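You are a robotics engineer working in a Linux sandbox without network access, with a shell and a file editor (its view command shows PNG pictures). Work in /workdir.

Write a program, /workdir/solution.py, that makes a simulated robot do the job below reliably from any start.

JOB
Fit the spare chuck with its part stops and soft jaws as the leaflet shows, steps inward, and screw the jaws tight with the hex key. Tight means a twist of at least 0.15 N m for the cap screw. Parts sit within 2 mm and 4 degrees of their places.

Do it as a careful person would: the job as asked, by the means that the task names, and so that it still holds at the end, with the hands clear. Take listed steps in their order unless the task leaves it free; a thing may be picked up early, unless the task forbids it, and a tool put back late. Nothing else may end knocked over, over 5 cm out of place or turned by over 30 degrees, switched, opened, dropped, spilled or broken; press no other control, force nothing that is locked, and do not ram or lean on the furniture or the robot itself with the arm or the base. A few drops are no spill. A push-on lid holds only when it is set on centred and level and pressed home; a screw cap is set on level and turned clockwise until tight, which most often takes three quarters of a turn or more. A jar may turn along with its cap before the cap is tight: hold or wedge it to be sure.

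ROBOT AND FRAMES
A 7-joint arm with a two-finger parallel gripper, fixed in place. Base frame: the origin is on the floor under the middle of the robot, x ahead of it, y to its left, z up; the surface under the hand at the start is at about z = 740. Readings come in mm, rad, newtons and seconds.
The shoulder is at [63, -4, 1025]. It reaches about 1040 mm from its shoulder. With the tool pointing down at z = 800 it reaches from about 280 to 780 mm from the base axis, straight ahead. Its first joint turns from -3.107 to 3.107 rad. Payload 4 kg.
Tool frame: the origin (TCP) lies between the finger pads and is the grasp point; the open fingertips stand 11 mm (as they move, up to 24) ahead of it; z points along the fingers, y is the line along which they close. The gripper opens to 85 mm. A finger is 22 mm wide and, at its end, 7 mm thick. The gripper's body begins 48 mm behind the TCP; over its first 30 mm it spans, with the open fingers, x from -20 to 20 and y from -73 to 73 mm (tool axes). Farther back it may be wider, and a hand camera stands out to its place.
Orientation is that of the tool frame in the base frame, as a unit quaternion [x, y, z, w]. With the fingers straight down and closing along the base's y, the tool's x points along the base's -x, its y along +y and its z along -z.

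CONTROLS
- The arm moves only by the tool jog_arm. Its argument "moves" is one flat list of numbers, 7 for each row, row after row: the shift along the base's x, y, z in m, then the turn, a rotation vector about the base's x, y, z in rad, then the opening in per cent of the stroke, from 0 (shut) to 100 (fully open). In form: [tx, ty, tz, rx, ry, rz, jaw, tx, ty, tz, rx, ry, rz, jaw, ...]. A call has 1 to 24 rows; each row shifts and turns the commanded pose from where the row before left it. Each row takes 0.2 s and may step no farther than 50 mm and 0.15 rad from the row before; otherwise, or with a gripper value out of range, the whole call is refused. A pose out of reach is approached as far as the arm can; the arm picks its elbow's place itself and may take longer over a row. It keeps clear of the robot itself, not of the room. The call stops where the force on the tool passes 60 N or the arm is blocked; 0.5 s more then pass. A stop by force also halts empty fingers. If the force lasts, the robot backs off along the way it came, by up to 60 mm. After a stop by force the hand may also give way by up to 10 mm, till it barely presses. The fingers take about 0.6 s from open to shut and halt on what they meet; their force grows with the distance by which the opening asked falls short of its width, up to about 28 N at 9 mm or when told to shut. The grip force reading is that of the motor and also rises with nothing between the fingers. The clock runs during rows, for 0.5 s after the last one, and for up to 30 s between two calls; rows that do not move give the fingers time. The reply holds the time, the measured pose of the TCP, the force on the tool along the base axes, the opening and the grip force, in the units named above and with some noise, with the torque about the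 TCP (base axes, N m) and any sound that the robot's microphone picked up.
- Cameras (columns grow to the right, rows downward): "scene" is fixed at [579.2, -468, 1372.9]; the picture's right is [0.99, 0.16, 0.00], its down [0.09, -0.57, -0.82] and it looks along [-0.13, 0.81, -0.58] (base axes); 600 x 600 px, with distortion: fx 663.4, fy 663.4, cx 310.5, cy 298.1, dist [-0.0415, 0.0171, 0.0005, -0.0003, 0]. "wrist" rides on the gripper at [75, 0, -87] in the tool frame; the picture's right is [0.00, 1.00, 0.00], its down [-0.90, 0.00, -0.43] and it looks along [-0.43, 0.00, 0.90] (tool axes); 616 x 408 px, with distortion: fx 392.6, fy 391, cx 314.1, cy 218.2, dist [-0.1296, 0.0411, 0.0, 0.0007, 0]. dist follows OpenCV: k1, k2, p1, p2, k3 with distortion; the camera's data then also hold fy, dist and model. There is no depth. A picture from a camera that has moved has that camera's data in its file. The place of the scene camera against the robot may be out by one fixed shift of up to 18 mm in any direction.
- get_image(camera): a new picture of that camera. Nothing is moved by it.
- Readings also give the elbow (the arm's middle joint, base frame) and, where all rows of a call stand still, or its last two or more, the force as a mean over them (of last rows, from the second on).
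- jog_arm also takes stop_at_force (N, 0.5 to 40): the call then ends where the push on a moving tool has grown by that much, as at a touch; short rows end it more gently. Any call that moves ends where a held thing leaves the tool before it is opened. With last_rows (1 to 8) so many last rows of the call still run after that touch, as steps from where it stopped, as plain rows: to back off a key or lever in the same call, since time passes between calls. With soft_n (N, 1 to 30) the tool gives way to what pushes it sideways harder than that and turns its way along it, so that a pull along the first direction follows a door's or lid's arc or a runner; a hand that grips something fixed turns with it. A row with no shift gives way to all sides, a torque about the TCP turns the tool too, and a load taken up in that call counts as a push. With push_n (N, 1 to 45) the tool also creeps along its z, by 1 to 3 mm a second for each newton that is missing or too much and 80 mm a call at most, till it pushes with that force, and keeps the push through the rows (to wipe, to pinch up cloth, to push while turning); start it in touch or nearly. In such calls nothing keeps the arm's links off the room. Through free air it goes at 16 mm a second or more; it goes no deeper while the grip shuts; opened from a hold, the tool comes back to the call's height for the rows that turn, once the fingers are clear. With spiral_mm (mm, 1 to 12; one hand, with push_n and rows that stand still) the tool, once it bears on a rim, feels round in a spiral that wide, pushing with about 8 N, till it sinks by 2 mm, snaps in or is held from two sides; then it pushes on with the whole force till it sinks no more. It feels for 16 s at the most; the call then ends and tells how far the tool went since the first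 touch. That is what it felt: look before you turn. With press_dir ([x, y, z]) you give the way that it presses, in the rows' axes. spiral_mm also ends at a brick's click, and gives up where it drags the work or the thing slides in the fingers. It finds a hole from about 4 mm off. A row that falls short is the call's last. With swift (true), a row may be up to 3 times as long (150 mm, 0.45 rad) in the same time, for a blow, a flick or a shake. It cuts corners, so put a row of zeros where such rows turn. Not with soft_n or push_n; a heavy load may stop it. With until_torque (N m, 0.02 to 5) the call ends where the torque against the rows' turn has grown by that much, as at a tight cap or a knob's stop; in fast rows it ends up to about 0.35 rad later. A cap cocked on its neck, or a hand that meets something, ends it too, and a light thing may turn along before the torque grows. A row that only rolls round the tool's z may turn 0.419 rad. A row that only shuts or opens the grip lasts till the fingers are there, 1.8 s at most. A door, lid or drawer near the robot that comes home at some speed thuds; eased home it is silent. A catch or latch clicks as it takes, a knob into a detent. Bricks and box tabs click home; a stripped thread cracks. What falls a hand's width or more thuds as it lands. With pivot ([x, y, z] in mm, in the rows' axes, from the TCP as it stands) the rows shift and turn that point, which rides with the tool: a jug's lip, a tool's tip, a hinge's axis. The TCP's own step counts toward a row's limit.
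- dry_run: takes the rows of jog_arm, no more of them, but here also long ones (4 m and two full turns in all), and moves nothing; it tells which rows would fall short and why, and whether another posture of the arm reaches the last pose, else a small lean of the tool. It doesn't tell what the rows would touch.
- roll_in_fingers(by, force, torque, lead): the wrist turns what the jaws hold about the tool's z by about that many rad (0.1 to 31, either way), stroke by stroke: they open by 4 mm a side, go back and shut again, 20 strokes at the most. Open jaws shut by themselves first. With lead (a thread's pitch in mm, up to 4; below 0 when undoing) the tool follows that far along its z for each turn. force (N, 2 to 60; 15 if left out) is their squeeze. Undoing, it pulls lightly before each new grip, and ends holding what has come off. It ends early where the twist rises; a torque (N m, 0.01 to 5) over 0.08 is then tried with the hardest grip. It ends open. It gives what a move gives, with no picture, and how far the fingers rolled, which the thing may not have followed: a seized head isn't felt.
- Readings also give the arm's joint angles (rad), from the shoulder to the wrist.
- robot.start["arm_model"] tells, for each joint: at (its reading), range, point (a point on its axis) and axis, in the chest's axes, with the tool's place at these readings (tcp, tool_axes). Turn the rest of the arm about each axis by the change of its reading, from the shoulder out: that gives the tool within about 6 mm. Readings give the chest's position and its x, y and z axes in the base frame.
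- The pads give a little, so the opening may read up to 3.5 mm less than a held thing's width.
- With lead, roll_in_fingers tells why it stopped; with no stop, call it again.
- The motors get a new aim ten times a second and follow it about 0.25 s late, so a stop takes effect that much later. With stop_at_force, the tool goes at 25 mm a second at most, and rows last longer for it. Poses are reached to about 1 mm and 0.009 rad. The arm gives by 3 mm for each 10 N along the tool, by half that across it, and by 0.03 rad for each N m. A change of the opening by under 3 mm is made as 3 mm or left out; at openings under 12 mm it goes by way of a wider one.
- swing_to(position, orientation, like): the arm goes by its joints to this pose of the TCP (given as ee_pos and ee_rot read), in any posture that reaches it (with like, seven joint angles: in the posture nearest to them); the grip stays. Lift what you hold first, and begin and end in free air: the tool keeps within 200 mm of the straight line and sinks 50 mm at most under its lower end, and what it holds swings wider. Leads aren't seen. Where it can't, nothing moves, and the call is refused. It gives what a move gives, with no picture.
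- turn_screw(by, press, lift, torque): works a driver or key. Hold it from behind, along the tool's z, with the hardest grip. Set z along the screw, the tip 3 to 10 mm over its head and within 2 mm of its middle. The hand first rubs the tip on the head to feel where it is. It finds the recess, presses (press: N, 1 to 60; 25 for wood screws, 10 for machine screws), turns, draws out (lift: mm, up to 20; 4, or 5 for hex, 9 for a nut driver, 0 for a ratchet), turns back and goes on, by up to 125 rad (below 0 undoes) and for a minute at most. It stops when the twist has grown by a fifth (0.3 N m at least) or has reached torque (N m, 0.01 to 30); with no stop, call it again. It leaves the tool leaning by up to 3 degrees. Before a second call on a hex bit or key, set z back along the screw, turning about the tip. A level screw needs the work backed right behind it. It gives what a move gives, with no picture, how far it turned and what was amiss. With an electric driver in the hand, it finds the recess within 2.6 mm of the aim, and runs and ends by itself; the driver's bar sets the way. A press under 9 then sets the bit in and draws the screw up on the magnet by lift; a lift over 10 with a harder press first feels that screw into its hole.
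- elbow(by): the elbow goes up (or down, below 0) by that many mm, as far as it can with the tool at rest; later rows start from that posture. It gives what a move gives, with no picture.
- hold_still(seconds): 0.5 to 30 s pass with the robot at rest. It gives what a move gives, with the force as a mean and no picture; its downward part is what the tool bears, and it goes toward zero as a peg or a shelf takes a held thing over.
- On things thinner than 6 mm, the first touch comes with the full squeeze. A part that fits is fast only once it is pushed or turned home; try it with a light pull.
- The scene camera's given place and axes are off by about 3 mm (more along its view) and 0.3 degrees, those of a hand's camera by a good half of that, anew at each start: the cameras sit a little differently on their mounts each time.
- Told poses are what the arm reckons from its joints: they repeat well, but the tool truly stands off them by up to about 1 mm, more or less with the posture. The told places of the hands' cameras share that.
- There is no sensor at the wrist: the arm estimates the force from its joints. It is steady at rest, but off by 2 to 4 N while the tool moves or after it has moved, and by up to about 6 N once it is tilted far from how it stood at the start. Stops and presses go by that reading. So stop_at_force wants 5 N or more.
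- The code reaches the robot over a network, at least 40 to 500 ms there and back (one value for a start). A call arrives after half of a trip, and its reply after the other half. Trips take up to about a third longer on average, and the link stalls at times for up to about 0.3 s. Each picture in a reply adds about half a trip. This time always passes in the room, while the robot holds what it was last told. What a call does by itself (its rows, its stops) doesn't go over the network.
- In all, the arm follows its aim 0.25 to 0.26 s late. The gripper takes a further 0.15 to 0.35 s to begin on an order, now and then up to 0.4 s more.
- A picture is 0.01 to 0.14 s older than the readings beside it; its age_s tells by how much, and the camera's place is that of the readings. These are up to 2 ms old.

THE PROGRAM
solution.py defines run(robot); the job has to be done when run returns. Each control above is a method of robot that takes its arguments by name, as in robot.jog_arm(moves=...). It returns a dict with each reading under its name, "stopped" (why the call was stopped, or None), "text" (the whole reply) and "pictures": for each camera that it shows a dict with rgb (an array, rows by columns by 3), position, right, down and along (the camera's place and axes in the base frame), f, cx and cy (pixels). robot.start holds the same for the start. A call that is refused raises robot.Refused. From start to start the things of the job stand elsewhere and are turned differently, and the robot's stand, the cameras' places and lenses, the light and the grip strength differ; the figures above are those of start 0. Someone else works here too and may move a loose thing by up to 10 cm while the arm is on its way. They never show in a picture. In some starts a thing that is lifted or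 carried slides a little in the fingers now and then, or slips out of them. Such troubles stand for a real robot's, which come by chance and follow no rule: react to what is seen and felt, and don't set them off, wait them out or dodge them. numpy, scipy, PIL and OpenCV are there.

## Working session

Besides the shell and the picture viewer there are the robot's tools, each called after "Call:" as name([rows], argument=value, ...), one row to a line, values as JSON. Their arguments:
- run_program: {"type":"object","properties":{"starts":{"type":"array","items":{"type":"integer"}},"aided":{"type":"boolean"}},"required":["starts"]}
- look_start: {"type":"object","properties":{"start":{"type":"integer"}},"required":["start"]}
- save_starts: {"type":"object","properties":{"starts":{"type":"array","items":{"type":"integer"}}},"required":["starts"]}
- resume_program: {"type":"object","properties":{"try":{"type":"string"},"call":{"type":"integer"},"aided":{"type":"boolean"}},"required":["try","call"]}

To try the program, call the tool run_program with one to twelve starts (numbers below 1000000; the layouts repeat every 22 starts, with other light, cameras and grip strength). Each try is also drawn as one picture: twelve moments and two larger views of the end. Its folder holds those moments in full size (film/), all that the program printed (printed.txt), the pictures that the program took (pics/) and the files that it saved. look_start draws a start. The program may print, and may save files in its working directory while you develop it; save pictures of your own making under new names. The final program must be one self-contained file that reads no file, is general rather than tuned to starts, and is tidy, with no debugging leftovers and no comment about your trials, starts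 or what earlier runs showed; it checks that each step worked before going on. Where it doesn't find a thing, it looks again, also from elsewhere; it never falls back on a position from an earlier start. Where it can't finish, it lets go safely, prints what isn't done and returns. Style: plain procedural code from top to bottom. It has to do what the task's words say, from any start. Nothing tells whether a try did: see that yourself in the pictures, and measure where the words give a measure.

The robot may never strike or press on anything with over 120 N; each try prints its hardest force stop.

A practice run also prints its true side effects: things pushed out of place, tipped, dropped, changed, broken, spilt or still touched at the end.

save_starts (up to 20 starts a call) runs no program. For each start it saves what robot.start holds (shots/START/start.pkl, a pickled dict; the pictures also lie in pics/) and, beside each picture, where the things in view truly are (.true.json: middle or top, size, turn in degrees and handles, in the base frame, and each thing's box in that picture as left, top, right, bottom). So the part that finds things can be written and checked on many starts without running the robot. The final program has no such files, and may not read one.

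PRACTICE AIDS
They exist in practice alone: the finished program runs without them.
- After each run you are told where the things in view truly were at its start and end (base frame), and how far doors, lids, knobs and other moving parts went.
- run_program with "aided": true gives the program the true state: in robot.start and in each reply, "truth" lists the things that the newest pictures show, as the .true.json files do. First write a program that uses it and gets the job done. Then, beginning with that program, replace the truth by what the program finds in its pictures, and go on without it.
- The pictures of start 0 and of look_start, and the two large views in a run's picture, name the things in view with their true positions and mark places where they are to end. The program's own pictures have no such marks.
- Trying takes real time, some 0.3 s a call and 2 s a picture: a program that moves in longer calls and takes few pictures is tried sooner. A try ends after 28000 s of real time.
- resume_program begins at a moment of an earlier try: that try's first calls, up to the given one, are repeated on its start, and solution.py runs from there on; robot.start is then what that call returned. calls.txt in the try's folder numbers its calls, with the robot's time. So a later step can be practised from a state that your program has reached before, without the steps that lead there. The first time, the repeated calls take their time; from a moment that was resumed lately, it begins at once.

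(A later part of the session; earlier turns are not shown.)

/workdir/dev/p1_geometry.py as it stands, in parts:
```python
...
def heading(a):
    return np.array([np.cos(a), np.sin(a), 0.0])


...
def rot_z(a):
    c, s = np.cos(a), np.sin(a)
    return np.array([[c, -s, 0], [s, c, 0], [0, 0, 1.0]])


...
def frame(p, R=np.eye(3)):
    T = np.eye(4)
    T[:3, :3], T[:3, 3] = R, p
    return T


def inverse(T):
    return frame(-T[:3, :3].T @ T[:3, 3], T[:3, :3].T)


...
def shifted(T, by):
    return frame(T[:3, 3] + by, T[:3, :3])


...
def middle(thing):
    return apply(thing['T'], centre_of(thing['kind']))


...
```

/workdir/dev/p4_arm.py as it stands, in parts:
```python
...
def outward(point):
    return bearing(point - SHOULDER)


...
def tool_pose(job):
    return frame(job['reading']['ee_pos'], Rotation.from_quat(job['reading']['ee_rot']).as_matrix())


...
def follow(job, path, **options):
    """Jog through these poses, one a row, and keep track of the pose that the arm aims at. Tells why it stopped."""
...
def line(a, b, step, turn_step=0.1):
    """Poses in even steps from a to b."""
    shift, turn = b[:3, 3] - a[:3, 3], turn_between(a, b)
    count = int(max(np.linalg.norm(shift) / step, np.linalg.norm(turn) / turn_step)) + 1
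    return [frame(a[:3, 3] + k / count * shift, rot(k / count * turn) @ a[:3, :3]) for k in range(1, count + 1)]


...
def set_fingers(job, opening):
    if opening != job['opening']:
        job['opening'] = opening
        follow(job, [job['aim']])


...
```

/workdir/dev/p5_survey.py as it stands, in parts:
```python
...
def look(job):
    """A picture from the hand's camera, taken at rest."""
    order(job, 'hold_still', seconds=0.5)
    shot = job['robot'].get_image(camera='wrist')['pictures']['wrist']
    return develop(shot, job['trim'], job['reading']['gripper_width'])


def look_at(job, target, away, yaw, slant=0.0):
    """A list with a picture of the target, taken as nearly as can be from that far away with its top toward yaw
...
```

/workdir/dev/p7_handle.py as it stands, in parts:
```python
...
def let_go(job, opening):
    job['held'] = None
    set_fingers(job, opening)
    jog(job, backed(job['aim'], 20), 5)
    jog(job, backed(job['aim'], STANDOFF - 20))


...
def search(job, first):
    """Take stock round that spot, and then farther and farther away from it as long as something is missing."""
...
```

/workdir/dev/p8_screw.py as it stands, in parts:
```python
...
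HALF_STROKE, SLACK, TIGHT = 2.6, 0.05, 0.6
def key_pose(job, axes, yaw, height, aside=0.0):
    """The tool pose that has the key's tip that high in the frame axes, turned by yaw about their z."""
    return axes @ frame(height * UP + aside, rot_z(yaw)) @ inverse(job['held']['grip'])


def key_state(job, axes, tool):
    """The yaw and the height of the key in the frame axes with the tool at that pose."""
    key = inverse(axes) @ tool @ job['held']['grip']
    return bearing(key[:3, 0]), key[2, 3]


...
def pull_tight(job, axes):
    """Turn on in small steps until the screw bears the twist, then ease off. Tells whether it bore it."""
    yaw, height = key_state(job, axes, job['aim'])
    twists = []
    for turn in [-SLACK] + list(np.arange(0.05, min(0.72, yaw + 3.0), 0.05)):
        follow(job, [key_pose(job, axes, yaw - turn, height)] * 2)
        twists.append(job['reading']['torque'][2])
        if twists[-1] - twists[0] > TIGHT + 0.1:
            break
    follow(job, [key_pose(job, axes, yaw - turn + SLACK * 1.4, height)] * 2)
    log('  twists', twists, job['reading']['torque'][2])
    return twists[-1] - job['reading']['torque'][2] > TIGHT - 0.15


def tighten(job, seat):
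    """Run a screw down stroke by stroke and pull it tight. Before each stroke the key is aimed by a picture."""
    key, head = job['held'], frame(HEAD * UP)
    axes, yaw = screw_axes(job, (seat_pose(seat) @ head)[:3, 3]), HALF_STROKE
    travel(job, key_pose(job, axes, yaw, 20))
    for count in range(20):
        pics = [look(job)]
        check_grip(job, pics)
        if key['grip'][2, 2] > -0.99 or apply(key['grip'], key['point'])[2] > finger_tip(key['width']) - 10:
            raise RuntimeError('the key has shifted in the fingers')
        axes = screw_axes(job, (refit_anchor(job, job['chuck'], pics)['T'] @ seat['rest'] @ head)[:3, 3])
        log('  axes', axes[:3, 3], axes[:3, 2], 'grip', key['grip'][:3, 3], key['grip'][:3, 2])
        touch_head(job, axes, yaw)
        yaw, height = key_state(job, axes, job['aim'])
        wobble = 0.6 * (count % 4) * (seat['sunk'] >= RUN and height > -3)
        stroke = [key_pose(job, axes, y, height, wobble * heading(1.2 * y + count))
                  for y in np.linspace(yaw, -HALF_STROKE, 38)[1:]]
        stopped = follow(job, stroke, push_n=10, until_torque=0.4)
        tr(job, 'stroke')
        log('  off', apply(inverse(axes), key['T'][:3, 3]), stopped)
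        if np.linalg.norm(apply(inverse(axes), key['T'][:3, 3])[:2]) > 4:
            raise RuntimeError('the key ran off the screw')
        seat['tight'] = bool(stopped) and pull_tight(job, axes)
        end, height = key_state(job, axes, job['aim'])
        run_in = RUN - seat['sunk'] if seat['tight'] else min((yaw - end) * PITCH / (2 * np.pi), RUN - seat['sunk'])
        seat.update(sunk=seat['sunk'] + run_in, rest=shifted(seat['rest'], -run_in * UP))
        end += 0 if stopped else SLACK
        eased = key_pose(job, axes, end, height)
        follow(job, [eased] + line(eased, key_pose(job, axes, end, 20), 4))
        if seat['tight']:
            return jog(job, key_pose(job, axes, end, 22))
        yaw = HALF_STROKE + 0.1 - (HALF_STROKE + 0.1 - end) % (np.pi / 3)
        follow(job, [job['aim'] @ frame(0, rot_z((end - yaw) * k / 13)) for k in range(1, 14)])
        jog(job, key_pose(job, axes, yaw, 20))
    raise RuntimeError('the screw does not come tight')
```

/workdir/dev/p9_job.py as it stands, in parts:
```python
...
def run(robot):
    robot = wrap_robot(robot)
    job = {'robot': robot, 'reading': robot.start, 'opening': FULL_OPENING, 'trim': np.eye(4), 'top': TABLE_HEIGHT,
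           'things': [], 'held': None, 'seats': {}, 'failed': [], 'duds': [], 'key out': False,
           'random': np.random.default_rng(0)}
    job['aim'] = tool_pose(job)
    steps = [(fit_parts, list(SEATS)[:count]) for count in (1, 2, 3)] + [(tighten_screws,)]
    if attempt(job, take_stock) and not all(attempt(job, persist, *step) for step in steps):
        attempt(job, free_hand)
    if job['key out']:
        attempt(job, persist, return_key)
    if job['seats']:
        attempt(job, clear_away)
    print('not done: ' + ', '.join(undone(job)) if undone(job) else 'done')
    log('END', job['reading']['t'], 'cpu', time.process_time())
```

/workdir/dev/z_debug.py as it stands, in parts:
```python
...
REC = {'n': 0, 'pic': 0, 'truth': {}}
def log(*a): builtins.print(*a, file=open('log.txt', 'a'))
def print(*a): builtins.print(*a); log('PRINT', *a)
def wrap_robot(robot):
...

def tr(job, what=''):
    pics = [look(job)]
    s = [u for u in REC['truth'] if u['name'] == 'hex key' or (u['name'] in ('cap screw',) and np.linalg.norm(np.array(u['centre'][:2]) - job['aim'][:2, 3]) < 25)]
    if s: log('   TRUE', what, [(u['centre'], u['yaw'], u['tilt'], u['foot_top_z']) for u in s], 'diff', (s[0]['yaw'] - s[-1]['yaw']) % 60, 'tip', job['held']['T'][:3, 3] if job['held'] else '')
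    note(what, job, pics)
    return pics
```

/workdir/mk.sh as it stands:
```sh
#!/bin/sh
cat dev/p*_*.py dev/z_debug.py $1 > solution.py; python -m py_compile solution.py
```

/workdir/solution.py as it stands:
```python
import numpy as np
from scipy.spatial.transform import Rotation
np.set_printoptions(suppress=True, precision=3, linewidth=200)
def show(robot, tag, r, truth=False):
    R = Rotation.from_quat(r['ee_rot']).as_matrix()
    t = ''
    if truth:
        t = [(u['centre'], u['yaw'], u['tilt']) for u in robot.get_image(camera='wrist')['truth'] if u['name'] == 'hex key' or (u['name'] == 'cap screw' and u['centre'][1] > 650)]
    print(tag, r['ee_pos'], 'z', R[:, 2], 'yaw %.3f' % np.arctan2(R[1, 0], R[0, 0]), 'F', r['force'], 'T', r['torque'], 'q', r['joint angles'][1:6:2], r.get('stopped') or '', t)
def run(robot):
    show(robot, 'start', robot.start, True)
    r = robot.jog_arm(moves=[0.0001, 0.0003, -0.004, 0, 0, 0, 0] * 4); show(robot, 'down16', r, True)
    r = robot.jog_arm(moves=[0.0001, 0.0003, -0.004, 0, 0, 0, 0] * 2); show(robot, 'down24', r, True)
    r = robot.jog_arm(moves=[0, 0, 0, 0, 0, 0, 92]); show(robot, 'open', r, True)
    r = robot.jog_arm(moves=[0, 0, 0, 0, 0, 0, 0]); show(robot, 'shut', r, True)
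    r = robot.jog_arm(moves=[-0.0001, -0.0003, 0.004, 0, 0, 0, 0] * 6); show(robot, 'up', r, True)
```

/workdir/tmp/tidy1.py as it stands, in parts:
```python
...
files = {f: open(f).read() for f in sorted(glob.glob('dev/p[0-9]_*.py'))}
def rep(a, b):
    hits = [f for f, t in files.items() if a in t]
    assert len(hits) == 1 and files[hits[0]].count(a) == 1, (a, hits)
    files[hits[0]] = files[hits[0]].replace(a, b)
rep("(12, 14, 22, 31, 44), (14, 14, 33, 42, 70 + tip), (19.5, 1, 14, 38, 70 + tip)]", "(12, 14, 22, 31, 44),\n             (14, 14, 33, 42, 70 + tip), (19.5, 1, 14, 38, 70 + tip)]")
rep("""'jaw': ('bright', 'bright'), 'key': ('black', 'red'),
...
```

Call:
resume_program(try="033_start103", call=641, aided=true)

```text
start 103: the program ran to its end; ended at 1187 s after 11 calls; force stops 0; side effects: ck key is still touched; picture: runs/043_start103/film.png
truly, at the start (base frame, mm): part stop middle [282.0, 744.0, 760.0], turned -21.0 degrees; soft jaw middle [-19.0, 591.0, 755.0], turned 104.0 degrees; part stop middle [149.0, 615.0, 760.0], turned 100.0 degrees; soft jaw middle [310.0, 437.0, 755.0], turned -105.0 degrees; part stop middle [144.0, 569.0, 760.0], turned 114.0 degrees; soft jaw middle [22.0, 710.0, 755.0], turned 109.0 degrees; cap screw middle [382.0, 473.0, 745.0], turned -89.0 degrees; cap screw middle [477.0, 465.0, 745.0], turned -130.0 degrees; cap screw middle [310.0, 511.0, 745.0], turned -124.0 degrees; stop block middle [50.0, 520.0, 751.0], turned 0.0 degrees
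truly, at the end (base frame, mm): part stop middle [330.0, 628.0, 808.0], turned 24.0 degrees; soft jaw middle [346.0, 584.0, 822.0], turned -30.0 degrees; part stop middle [300.0, 575.0, 808.0], turned -171.0 degrees; soft jaw middle [255.0, 583.0, 822.0], turned -150.0 degrees; part stop middle [270.0, 628.0, 808.0], turned 115.0 degrees; soft jaw middle [300.0, 663.0, 822.0], turned 90.0 degrees; cap screw middle [345.0, 584.0, 826.0], turned -105.0 degrees; cap screw middle [255.0, 584.0, 826.0], turned -62.0 degrees; cap screw middle [300.0, 662.0, 818.0], turned 159.0 degrees; hex key middle [298.0, 657.0, 902.0], turned 8.0 degrees; leaflet middle [345.0, 899.0, 873.0], turned 1.0 degrees; key block middle [500.0, 628.0, 763.0], turned -3.0 degrees; stop block middle [50.0, 520.0, 751.0], turned 0.0 degrees; screw block middle [550.0, 520.0, 753.0], turned 0.0 degrees
start [299.6, 656.0, 910.7] z [ 0.018 -0.016 -1.   ] yaw 1.668 F [3.3, 6.5, -12.4] T [0.42, -0.18, -0.01] q [1.213, 0.276, 1.712]  [([300.0, 662.0, 818.0], 159.0, 0), ([299.0, 659.0, 883.0], 6.0, 4)]
down16 [299.3, 655.5, 910.8] z [ 0.022 -0.012 -1.   ] yaw 1.670 F [1.6, 2.4, -6.7] T [-0.03, -0.08, 0.06] q [1.197, 0.314, 1.688]  [([300.0, 662.0, 818.0], 159.0, 0), ([299.0, 658.0, 883.0], 6.0, 5)]
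down24 [299.4, 655.7, 910.8] z [ 0.022 -0.006 -1.   ] yaw 1.668 F [0.2, -0.9, 2.8] T [-0.08, 0.0, 0.02] q [1.196, 0.323, 1.681]  [([300.0, 662.0, 818.0], 159.0, 0), ([299.0, 658.0, 883.0], 6.0, 5)]
open [299.3, 655.7, 910.6] z [ 0.022 -0.009 -1.   ] yaw 1.673 F [-1.0, -0.8, -0.6] T [0.23, -0.04, -0.19] q [1.194, 0.325, 1.681]  [([300.0, 662.0, 818.0], 159.0, 0), ([299.0, 658.0, 883.0], 9.0, 5)]
shut [299.4, 655.8, 911.1] z [ 0.025 -0.009 -1.   ] yaw 1.670 F [-0.9, -0.5, -0.9] T [0.22, -0.02, -0.23] q [1.194, 0.323, 1.681]  [([300.0, 662.0, 818.0], 159.0, 0), ([299.0, 658.0, 883.0], 9.0, 5)]
up [298.7, 654.8, 931.4] z [ 0.018 -0.001 -1.   ] yaw 1.663 F [-1.3, -1.1, -0.3] T [0.39, -0.15, -0.36] q [1.187, 0.262, 1.733]  [([300.0, 662.0, 818.0], 159.0, 0), ([298.0, 657.0, 902.0], 8.0, 5)]
```

```bash
cd /workdir; cat > tmp/patch2.py <<'E'
exec(open('tmp/tidy1.py').read().split('rep("(12, 14')[0])
rep('''    """Turn on in small steps until the screw bears the twist, then ease off. Tells whether it bore it."""''',
    '''    """Turn on in small steps until the screw bears the twist, then ease off. Returns the twist that it bore."""''')
rep('''    return twists[-1] - job['reading']['torque'][2] > TIGHT - 0.15
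''', '''    return twists[-1] - job['reading']['torque'][2]


def draw_out(job, axes, yaw, height):
    """Lift the key out of the socket. A wedged key is gripped afresh, which takes the strain off it."""
    key, low = job['held'], key_pose(job, axes, yaw, height)
    for _ in range(3):
        follow(job, [low] + line(low, key_pose(job, axes, yaw, 20), 4))
        log('  drawn', round(key_state(job, axes, tool_pose(job))[1], 1), 'from', round(height, 1), job['reading']['force'])
        if key_state(job, axes, tool_pose(job))[1] > 8:
            return
        follow(job, line(job['aim'], low, 4))
        job['held'] = None
        set_fingers(job, FULL_OPENING)
        set_fingers(job, 0.0)
        job['held'] = key
    let_go(job, FULL_OPENING)
    raise RuntimeError('the key sticks in the screw')
''')
rep('''        seat['tight'] = bool(stopped) and pull_tight(job, axes)
''', '''        twist = pull_tight(job, axes) if stopped else 0.0
        tight = twist > TIGHT - 0.15
''')
rep("RUN - seat['sunk'] if seat['tight'] else", "RUN - seat['sunk'] if tight else")
rep('''        eased = key_pose(job, axes, end, height)
        follow(job, [eased] + line(eased, key_pose(job, axes, end, 20), 4))
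        if seat['tight']:
            return jog(job, key_pose(job, axes, end, 22))
''', '''        tr(job, 'tight', tight)
        draw_out(job, axes, end, height)
        if tight:
            seat['tight'] = True
            print(f'a screw is tight, at {twist:.2f} N m')
            return jog(job, key_pose(job, axes, end, 22))
''')
rep("        tr(job, 'stroke')\n", "")
rep("    log('END',", "    tr(job, 'end')\n    log('END',")
for f, t in files.items(): open(f, 'w').write(t)
t = open('dev/z_debug.py').read()
t = t[:t.index("def tr(job")] + '''def tr(job, what='', when=True):
    if not when or not job['seats']: return
    if what == 'end':
        look_at(job, job['chuck']['T'][:3, 3], 330, outward(job['chuck']['T'][:3, 3]))
    else:
        look(job)
    s = [u for u in REC['truth'] if u['name'] == 'cap screw' and (what == 'end' or np.linalg.norm(np.array(u['centre'][:2]) - job['aim'][:2, 3]) < 25)]
    log('   TRUE', what, [(u['centre'], u['yaw']) for u in s])
'''
open('dev/z_debug.py', 'w').write(t)
E
python tmp/patch2.py; sed -n 36,100p dev/p8_screw.py; grep -n "def let_go" -A6 dev/p7_handle.py
```

```text
    log('  peck', 0, round(key_state(job, axes, tool_pose(job))[1], 1))


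def pull_tight(job, axes):
    """Turn on in small steps until the screw bears the twist, then ease off. Returns the twist that it bore."""
    yaw, height = key_state(job, axes, job['aim'])
    twists = []
    for turn in [-SLACK] + list(np.arange(0.05, min(0.72, yaw + 3.0), 0.05)):
        follow(job, [key_pose(job, axes, yaw - turn, height)] * 2)
        twists.append(job['reading']['torque'][2])
        if twists[-1] - twists[0] > TIGHT + 0.1:
            break
    follow(job, [key_pose(job, axes, yaw - turn + SLACK * 1.4, height)] * 2)
    log('  twists', twists, job['reading']['torque'][2])
    return twists[-1] - job['reading']['torque'][2]


def draw_out(job, axes, yaw, height):
    """Lift the key out of the socket. A wedged key is gripped afresh, which takes the strain off it."""
    key, low = job['held'], key_pose(job, axes, yaw, height)
    for _ in range(3):
        follow(job, [low] + line(low, key_pose(job, axes, yaw, 20), 4))
        log('  drawn', round(key_state(job, axes, tool_pose(job))[1], 1), 'from', round(height, 1), job['reading']['force'])
        if key_state(job, axes, tool_pose(job))[1] > 8:
            return
        follow(job, line(job['aim'], low, 4))
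        job['held'] = None
        set_fingers(job, FULL_OPENING)
        set_fingers(job, 0.0)
        job['held'] = key
    let_go(job, FULL_OPENING)
    raise RuntimeError('the key sticks in the screw')


def tighten(job, seat):
    """Run a screw down stroke by stroke and pull it tight. Before each stroke the key is aimed by a picture."""
    key, head = job['held'], frame(HEAD * UP)
    axes, yaw = screw_axes(job, (seat_pose(seat) @ head)[:3, 3]), HALF_STROKE
    travel(job, key_pose(job, axes, yaw, 20))
    for count in range(20):
        pics = [look(job)]
        check_grip(job, pics)
        if key['grip'][2, 2] > -0.99 or apply(key['grip'], key['point'])[2] > finger_tip(key['width']) - 10:
            raise RuntimeError('the key has shifted in the fingers')
        axes = screw_axes(job, (refit_anchor(job, job['chuck'], pics)['T'] @ seat['rest'] @ head)[:3, 3])
        log('  axes', axes[:3, 3], axes[:3, 2], 'grip', key['grip'][:3, 3], key['grip'][:3, 2])
        touch_head(job, axes, yaw)
        yaw, height = key_state(job, axes, job['aim'])
        wobble = 0.6 * (count % 4) * (seat['sunk'] >= RUN and height > -3)
        stroke = [key_pose(job, axes, y, height, wobble * heading(1.2 * y + count))
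                  for y in np.linspace(yaw, -HALF_STROKE, 38)[1:]]
        stopped = follow(job, stroke, push_n=10, until_torque=0.4)
        log('  off', apply(inverse(axes), key['T'][:3, 3]), stopped)
        if np.linalg.norm(apply(inverse(axes), key['T'][:3, 3])[:2]) > 4:
            raise RuntimeError('the key ran off the screw')
        twist = pull_tight(job, axes) if stopped else 0.0
        tight = twist > TIGHT - 0.15
        end, height = key_state(job, axes, job['aim'])
        run_in = RUN - seat['sunk'] if tight else min((yaw - end) * PITCH / (2 * np.pi), RUN - seat['sunk'])
        seat.update(sunk=seat['sunk'] + run_in, rest=shifted(seat['rest'], -run_in * UP))
        end += 0 if stopped else SLACK
        tr(job, 'tight', tight)
        draw_out(job, axes, end, height)
        if tight:
            seat['tight'] = True
128:def let_go(job, opening):
129-    job['held'] = None
130-    set_fingers(job, opening)
131-    jog(job, backed(job['aim'], 20), 5)
132-    jog(job, backed(job['aim'], STANDOFF - 20))
133-
134-
```

```bash
cd /workdir; python - <<'E'
import glob,re,numpy as np
rows=[]
for f in sorted(glob.glob('runs/031_*/log.txt')+glob.glob('runs/028_*/log.txt')):
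    L=open(f).read().split('\n')
    for i,l in enumerate(L):
        if l.startswith('  off'):
            h=float(l.split('[')[1].split(']')[0].split()[2])
            prev=[m for m in L[:i] if 'jog_arm' in m][-1]
            z0=float(re.search(r'-> \[[^,]*, [^,]*, ([^\]]*)\]',prev).group(1))
            nxt=[m for m in L[i:i+30] if 'jog_arm' in m and "'2 rows'" not in m]
            if not nxt: continue
            z1=float(re.search(r'-> \[[^,]*, [^,]*, ([^\]]*)\]',nxt[0]).group(1))
            rows.append((h,h+z1-z0,'None' not in l,f[5:16]))
a=np.array([r[:3] for r in rows],float)
print(len(a))
for s in (0,1):
    b=a[a[:,2]==s]; print('stopped',s,len(b),'in',np.percentile(b[:,0],[0,5,50,95,100]),'lifted',np.percentile(b[:,1],[0,1,5,25,50,95,100]))
print(sorted(rows,key=lambda r:r[1])[:12])
E
```

```text
486
stopped 0 428 in [-8.4    -6.803  -5.69   -1.4605 26.7   ] lifted [ 5.31    7.0362  7.8345  9.5475 11.745  13.91   30.3   ]
stopped 1 58 in [-6.97   -6.65   -5.75   -4.8485 -2.19  ] lifted [14.12   14.2397 14.63   15.48   16.135  19.896  24.62  ]
[(-6.39, 5.310000000000059, False, '028_start55'), (-6.25, 5.649999999999977, False, '028_start55'), (-7.63, 6.470000000000027, False, '028_start54'), (-6.12, 6.980000000000018, False, '031_start64'), (-4.58, 7.019999999999982, False, '028_start59'), (-6.42, 7.080000000000041, False, '031_start70'), (-5.98, 7.32000000000005, False, '028_start60'), (-4.97, 7.330000000000041, False, '028_start49'), (-6.14, 7.360000000000014, False, '031_start73'), (-6.32, 7.480000000000018, False, '028_start50'), (-6.38, 7.519999999999982, False, '031_start64'), (-6.67, 7.529999999999973, False, '031_start70')]
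```

```bash
cd /workdir; cat > tmp/patch3.py <<'E'
exec(open('tmp/tidy1.py').read().split('rep("(12, 14')[0])
rep('''        follow(job, [low] + line(low, key_pose(job, axes, yaw, 20), 4))
        log('  drawn', round(key_state(job, axes, tool_pose(job))[1], 1), 'from', round(height, 1), job['reading']['force'])
        if key_state(job, axes, tool_pose(job))[1] > 8:
            return
        follow(job, line(job['aim'], low, 4))
        job['held'] = None
        set_fingers(job, FULL_OPENING)
        set_fingers(job, 0.0)
''', '''        follow(job, [low] + line(low, shifted(low, (20 - height) * axes[:3, 2]), 4))
        reached = tool_pose(job)
        log('  drawn', round(key_state(job, axes, reached)[1], 1), 'from', round(height, 1), job['reading']['force'])
        if key_state(job, axes, reached)[1] > 2:
            return
        follow(job, line(job['aim'], low, 4))
        job['held'] = None
        set_fingers(job, FULL_OPENING)
        job['aim'], low = tool_pose(job), reached
        jog(job, low, 4)
        set_fingers(job, 0.0)
''')
for f, t in files.items(): open(f, 'w').write(t)
E
python tmp/patch3.py
cat > tmp/r_stuck.py <<'E'


def run(robot):
    robot = wrap_robot(robot)
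    job = {'robot': robot, 'reading': robot.start, 'opening': 0.0, 'trim': np.eye(4), 'top': TABLE_HEIGHT,
           'things': [], 'held': None, 'seats': {}, 'failed': [], 'duds': [], 'key out': False}
    job['aim'] = tool_pose(job)
    head = np.array([300.3, 662, 839.7])
    axes = frame(head, rot(0.08 * np.cross(heading(outward(head)), UP)))
    T = axes @ frame([0, 0, -6], rot_z(np.radians(6)))
    job['held'] = {'kind': 'key', 'T': T, 'grip': inverse(tool_pose(job)) @ T, 'width': 69.9}
    draw_out(job, axes, *key_state(job, axes, job['aim']))
    look(job)
    print([(u['centre'], u['yaw'], u['tilt']) for u in REC['truth'] if u['name'] in ('hex key', 'cap screw')], middle(job['held']))
    print(open('log.txt').read())
E
./mk.sh tmp/r_stuck.py
```

```text
(no output)
```

Call:
resume_program(try="033_start103", call=640, aided=true)

```text
start 103: the program ran to its end; ended at 1187 s after 8 calls; force stops 0; side effects: ck key is still touched; picture: runs/044_start103/film.png
truly, at the start (base frame, mm): part stop middle [282.0, 744.0, 760.0], turned -21.0 degrees; soft jaw middle [-19.0, 591.0, 755.0], turned 104.0 degrees; part stop middle [149.0, 615.0, 760.0], turned 100.0 degrees; soft jaw middle [310.0, 437.0, 755.0], turned -105.0 degrees; part stop middle [144.0, 569.0, 760.0], turned 114.0 degrees; soft jaw middle [22.0, 710.0, 755.0], turned 109.0 degrees; cap screw middle [382.0, 473.0, 745.0], turned -89.0 degrees; cap screw middle [477.0, 465.0, 745.0], turned -130.0 degrees; cap screw middle [310.0, 511.0, 745.0], turned -124.0 degrees; stop block middle [50.0, 520.0, 751.0], turned 0.0 degrees
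truly, at the end (base frame, mm): part stop middle [330.0, 628.0, 808.0], turned 24.0 degrees; soft jaw middle [346.0, 584.0, 822.0], turned -30.0 degrees; part stop middle [300.0, 575.0, 808.0], turned -171.0 degrees; soft jaw middle [255.0, 583.0, 822.0], turned -150.0 degrees; part stop middle [270.0, 628.0, 808.0], turned 115.0 degrees; soft jaw middle [300.0, 663.0, 822.0], turned 90.0 degrees; cap screw middle [345.0, 584.0, 826.0], turned -105.0 degrees; cap screw middle [255.0, 584.0, 826.0], turned -62.0 degrees; cap screw middle [300.0, 662.0, 818.0], turned 159.0 degrees; hex key middle [299.0, 656.0, 908.0], turned 9.0 degrees; leaflet middle [345.0, 899.0, 873.0], turned 1.0 degrees; key block middle [500.0, 628.0, 763.0], turned -3.0 degrees; stop block middle [50.0, 520.0, 751.0], turned 0.0 degrees; screw block middle [550.0, 520.0, 753.0], turned 0.0 degrees
[([345.0, 584.0, 826.0], -105.0, 0), ([255.0, 584.0, 826.0], -62.0, 0), ([300.0, 662.0, 818.0], 159.0, 0), ([299.0, 656.0, 908.0], 9.0, 6)] [297.91 653.6  907.75]
#1 t1176.0 jog_arm {'moves': '8 rows'} -> [299.3, 655.4, 911.0] w69.5 F[4.0, 8.5, -12.4] T[0.53, -0.31, 0.15] q[1.16, 1.21, -0.62, 0.27, 0.6, 1.72, 0.35] 
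  drawn -5.1 from -6.0 [4.0, 8.5, -12.4]
#2 t1178.1 jog_arm {'moves': '7 rows'} -> [299.3, 655.7, 911.1] w69.5 F[0.0, -1.6, 0.5] T[-0.01, 0.03, -0.02] q[1.15, 1.2, -0.62, 0.32, 0.6, 1.68, 0.34] 
#3 t1179.4 jog_arm {'moves': '1 rows'} -> [299.2, 657.0, 909.7] w85.1 F[-0.9, -2.4, -1.1] T[0.38, -0.09, -0.18] q[1.14, 1.2, -0.62, 0.32, 0.59, 1.68, 0.34] 
#4 t1180.5 jog_arm {'moves': '2 rows'} -> [299.4, 655.2, 911.6] w85.1 F[-0.7, -1.0, -1.4] T[0.28, -0.08, -0.06] q[1.17, 1.22, -0.61, 0.26, 0.6, 1.72, 0.35] 
#5 t1183.0 jog_arm {'moves': '1 rows'} -> [299.2, 655.2, 911.9] w70.3 F[-0.4, -0.7, 0.3] T[0.27, -0.02, -0.08] q[1.17, 1.21, -0.61, 0.27, 0.6, 1.72, 0.35] 
#6 t1185.3 jog_arm {'moves': '8 rows'} -> [298.4, 653.6, 936.6] w70.3 F[-0.5, -1.2, -1.0] T[0.45, -0.11, -0.25] q[1.21, 1.23, -0.59, 0.12, 0.61, 1.82, 0.4] 
  drawn 20.6 from -6.0 [-0.5, -1.2, -1.0]
#8 picture 0
PRINT [([345.0, 584.0, 826.0], -105.0, 0), ([255.0, 584.0, 826.0], -62.0, 0), ([300.0, 662.0, 818.0], 159.0, 0), ([299.0, 656.0, 908.0], 9.0, 6)] [297.91 653.6  907.75]
```

```bash
cd /workdir; ./mk.sh; cat > tmp/audit.py <<'E'
import glob,re,sys,ast
for f in sorted(glob.glob(f'runs/{sys.argv[1]}_*/log.txt')):
    L=open(f).read().split('\n')
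    tight=[ast.literal_eval(l.split('tight',1)[1].strip()) for l in L if l.startswith('   TRUE tight')]
    end=[ast.literal_eval(l.split('end',1)[1].strip()) for l in L if l.startswith('   TRUE end')]
    d=[]
    for c,y in (end[0] if end else []):
        t=[u[0][1] for u in tight if u and abs(u[0][0][0]-c[0])+abs(u[0][0][1]-c[1])<5]
        d.append((c[2],(y-t[-1]+180)%360-180 if t else None))
    drawn=[float(l.split()[1]) for l in L if l.startswith('  drawn')]
    print(f[5:17],d,'drawn min',sorted(drawn)[:2],'n',len(drawn),[l.split()[5] for l in L if l.startswith('PRINT a screw')], [l[6:60] for l in L if l.startswith('PRINT in')])
E
```

```text
(no output)
```

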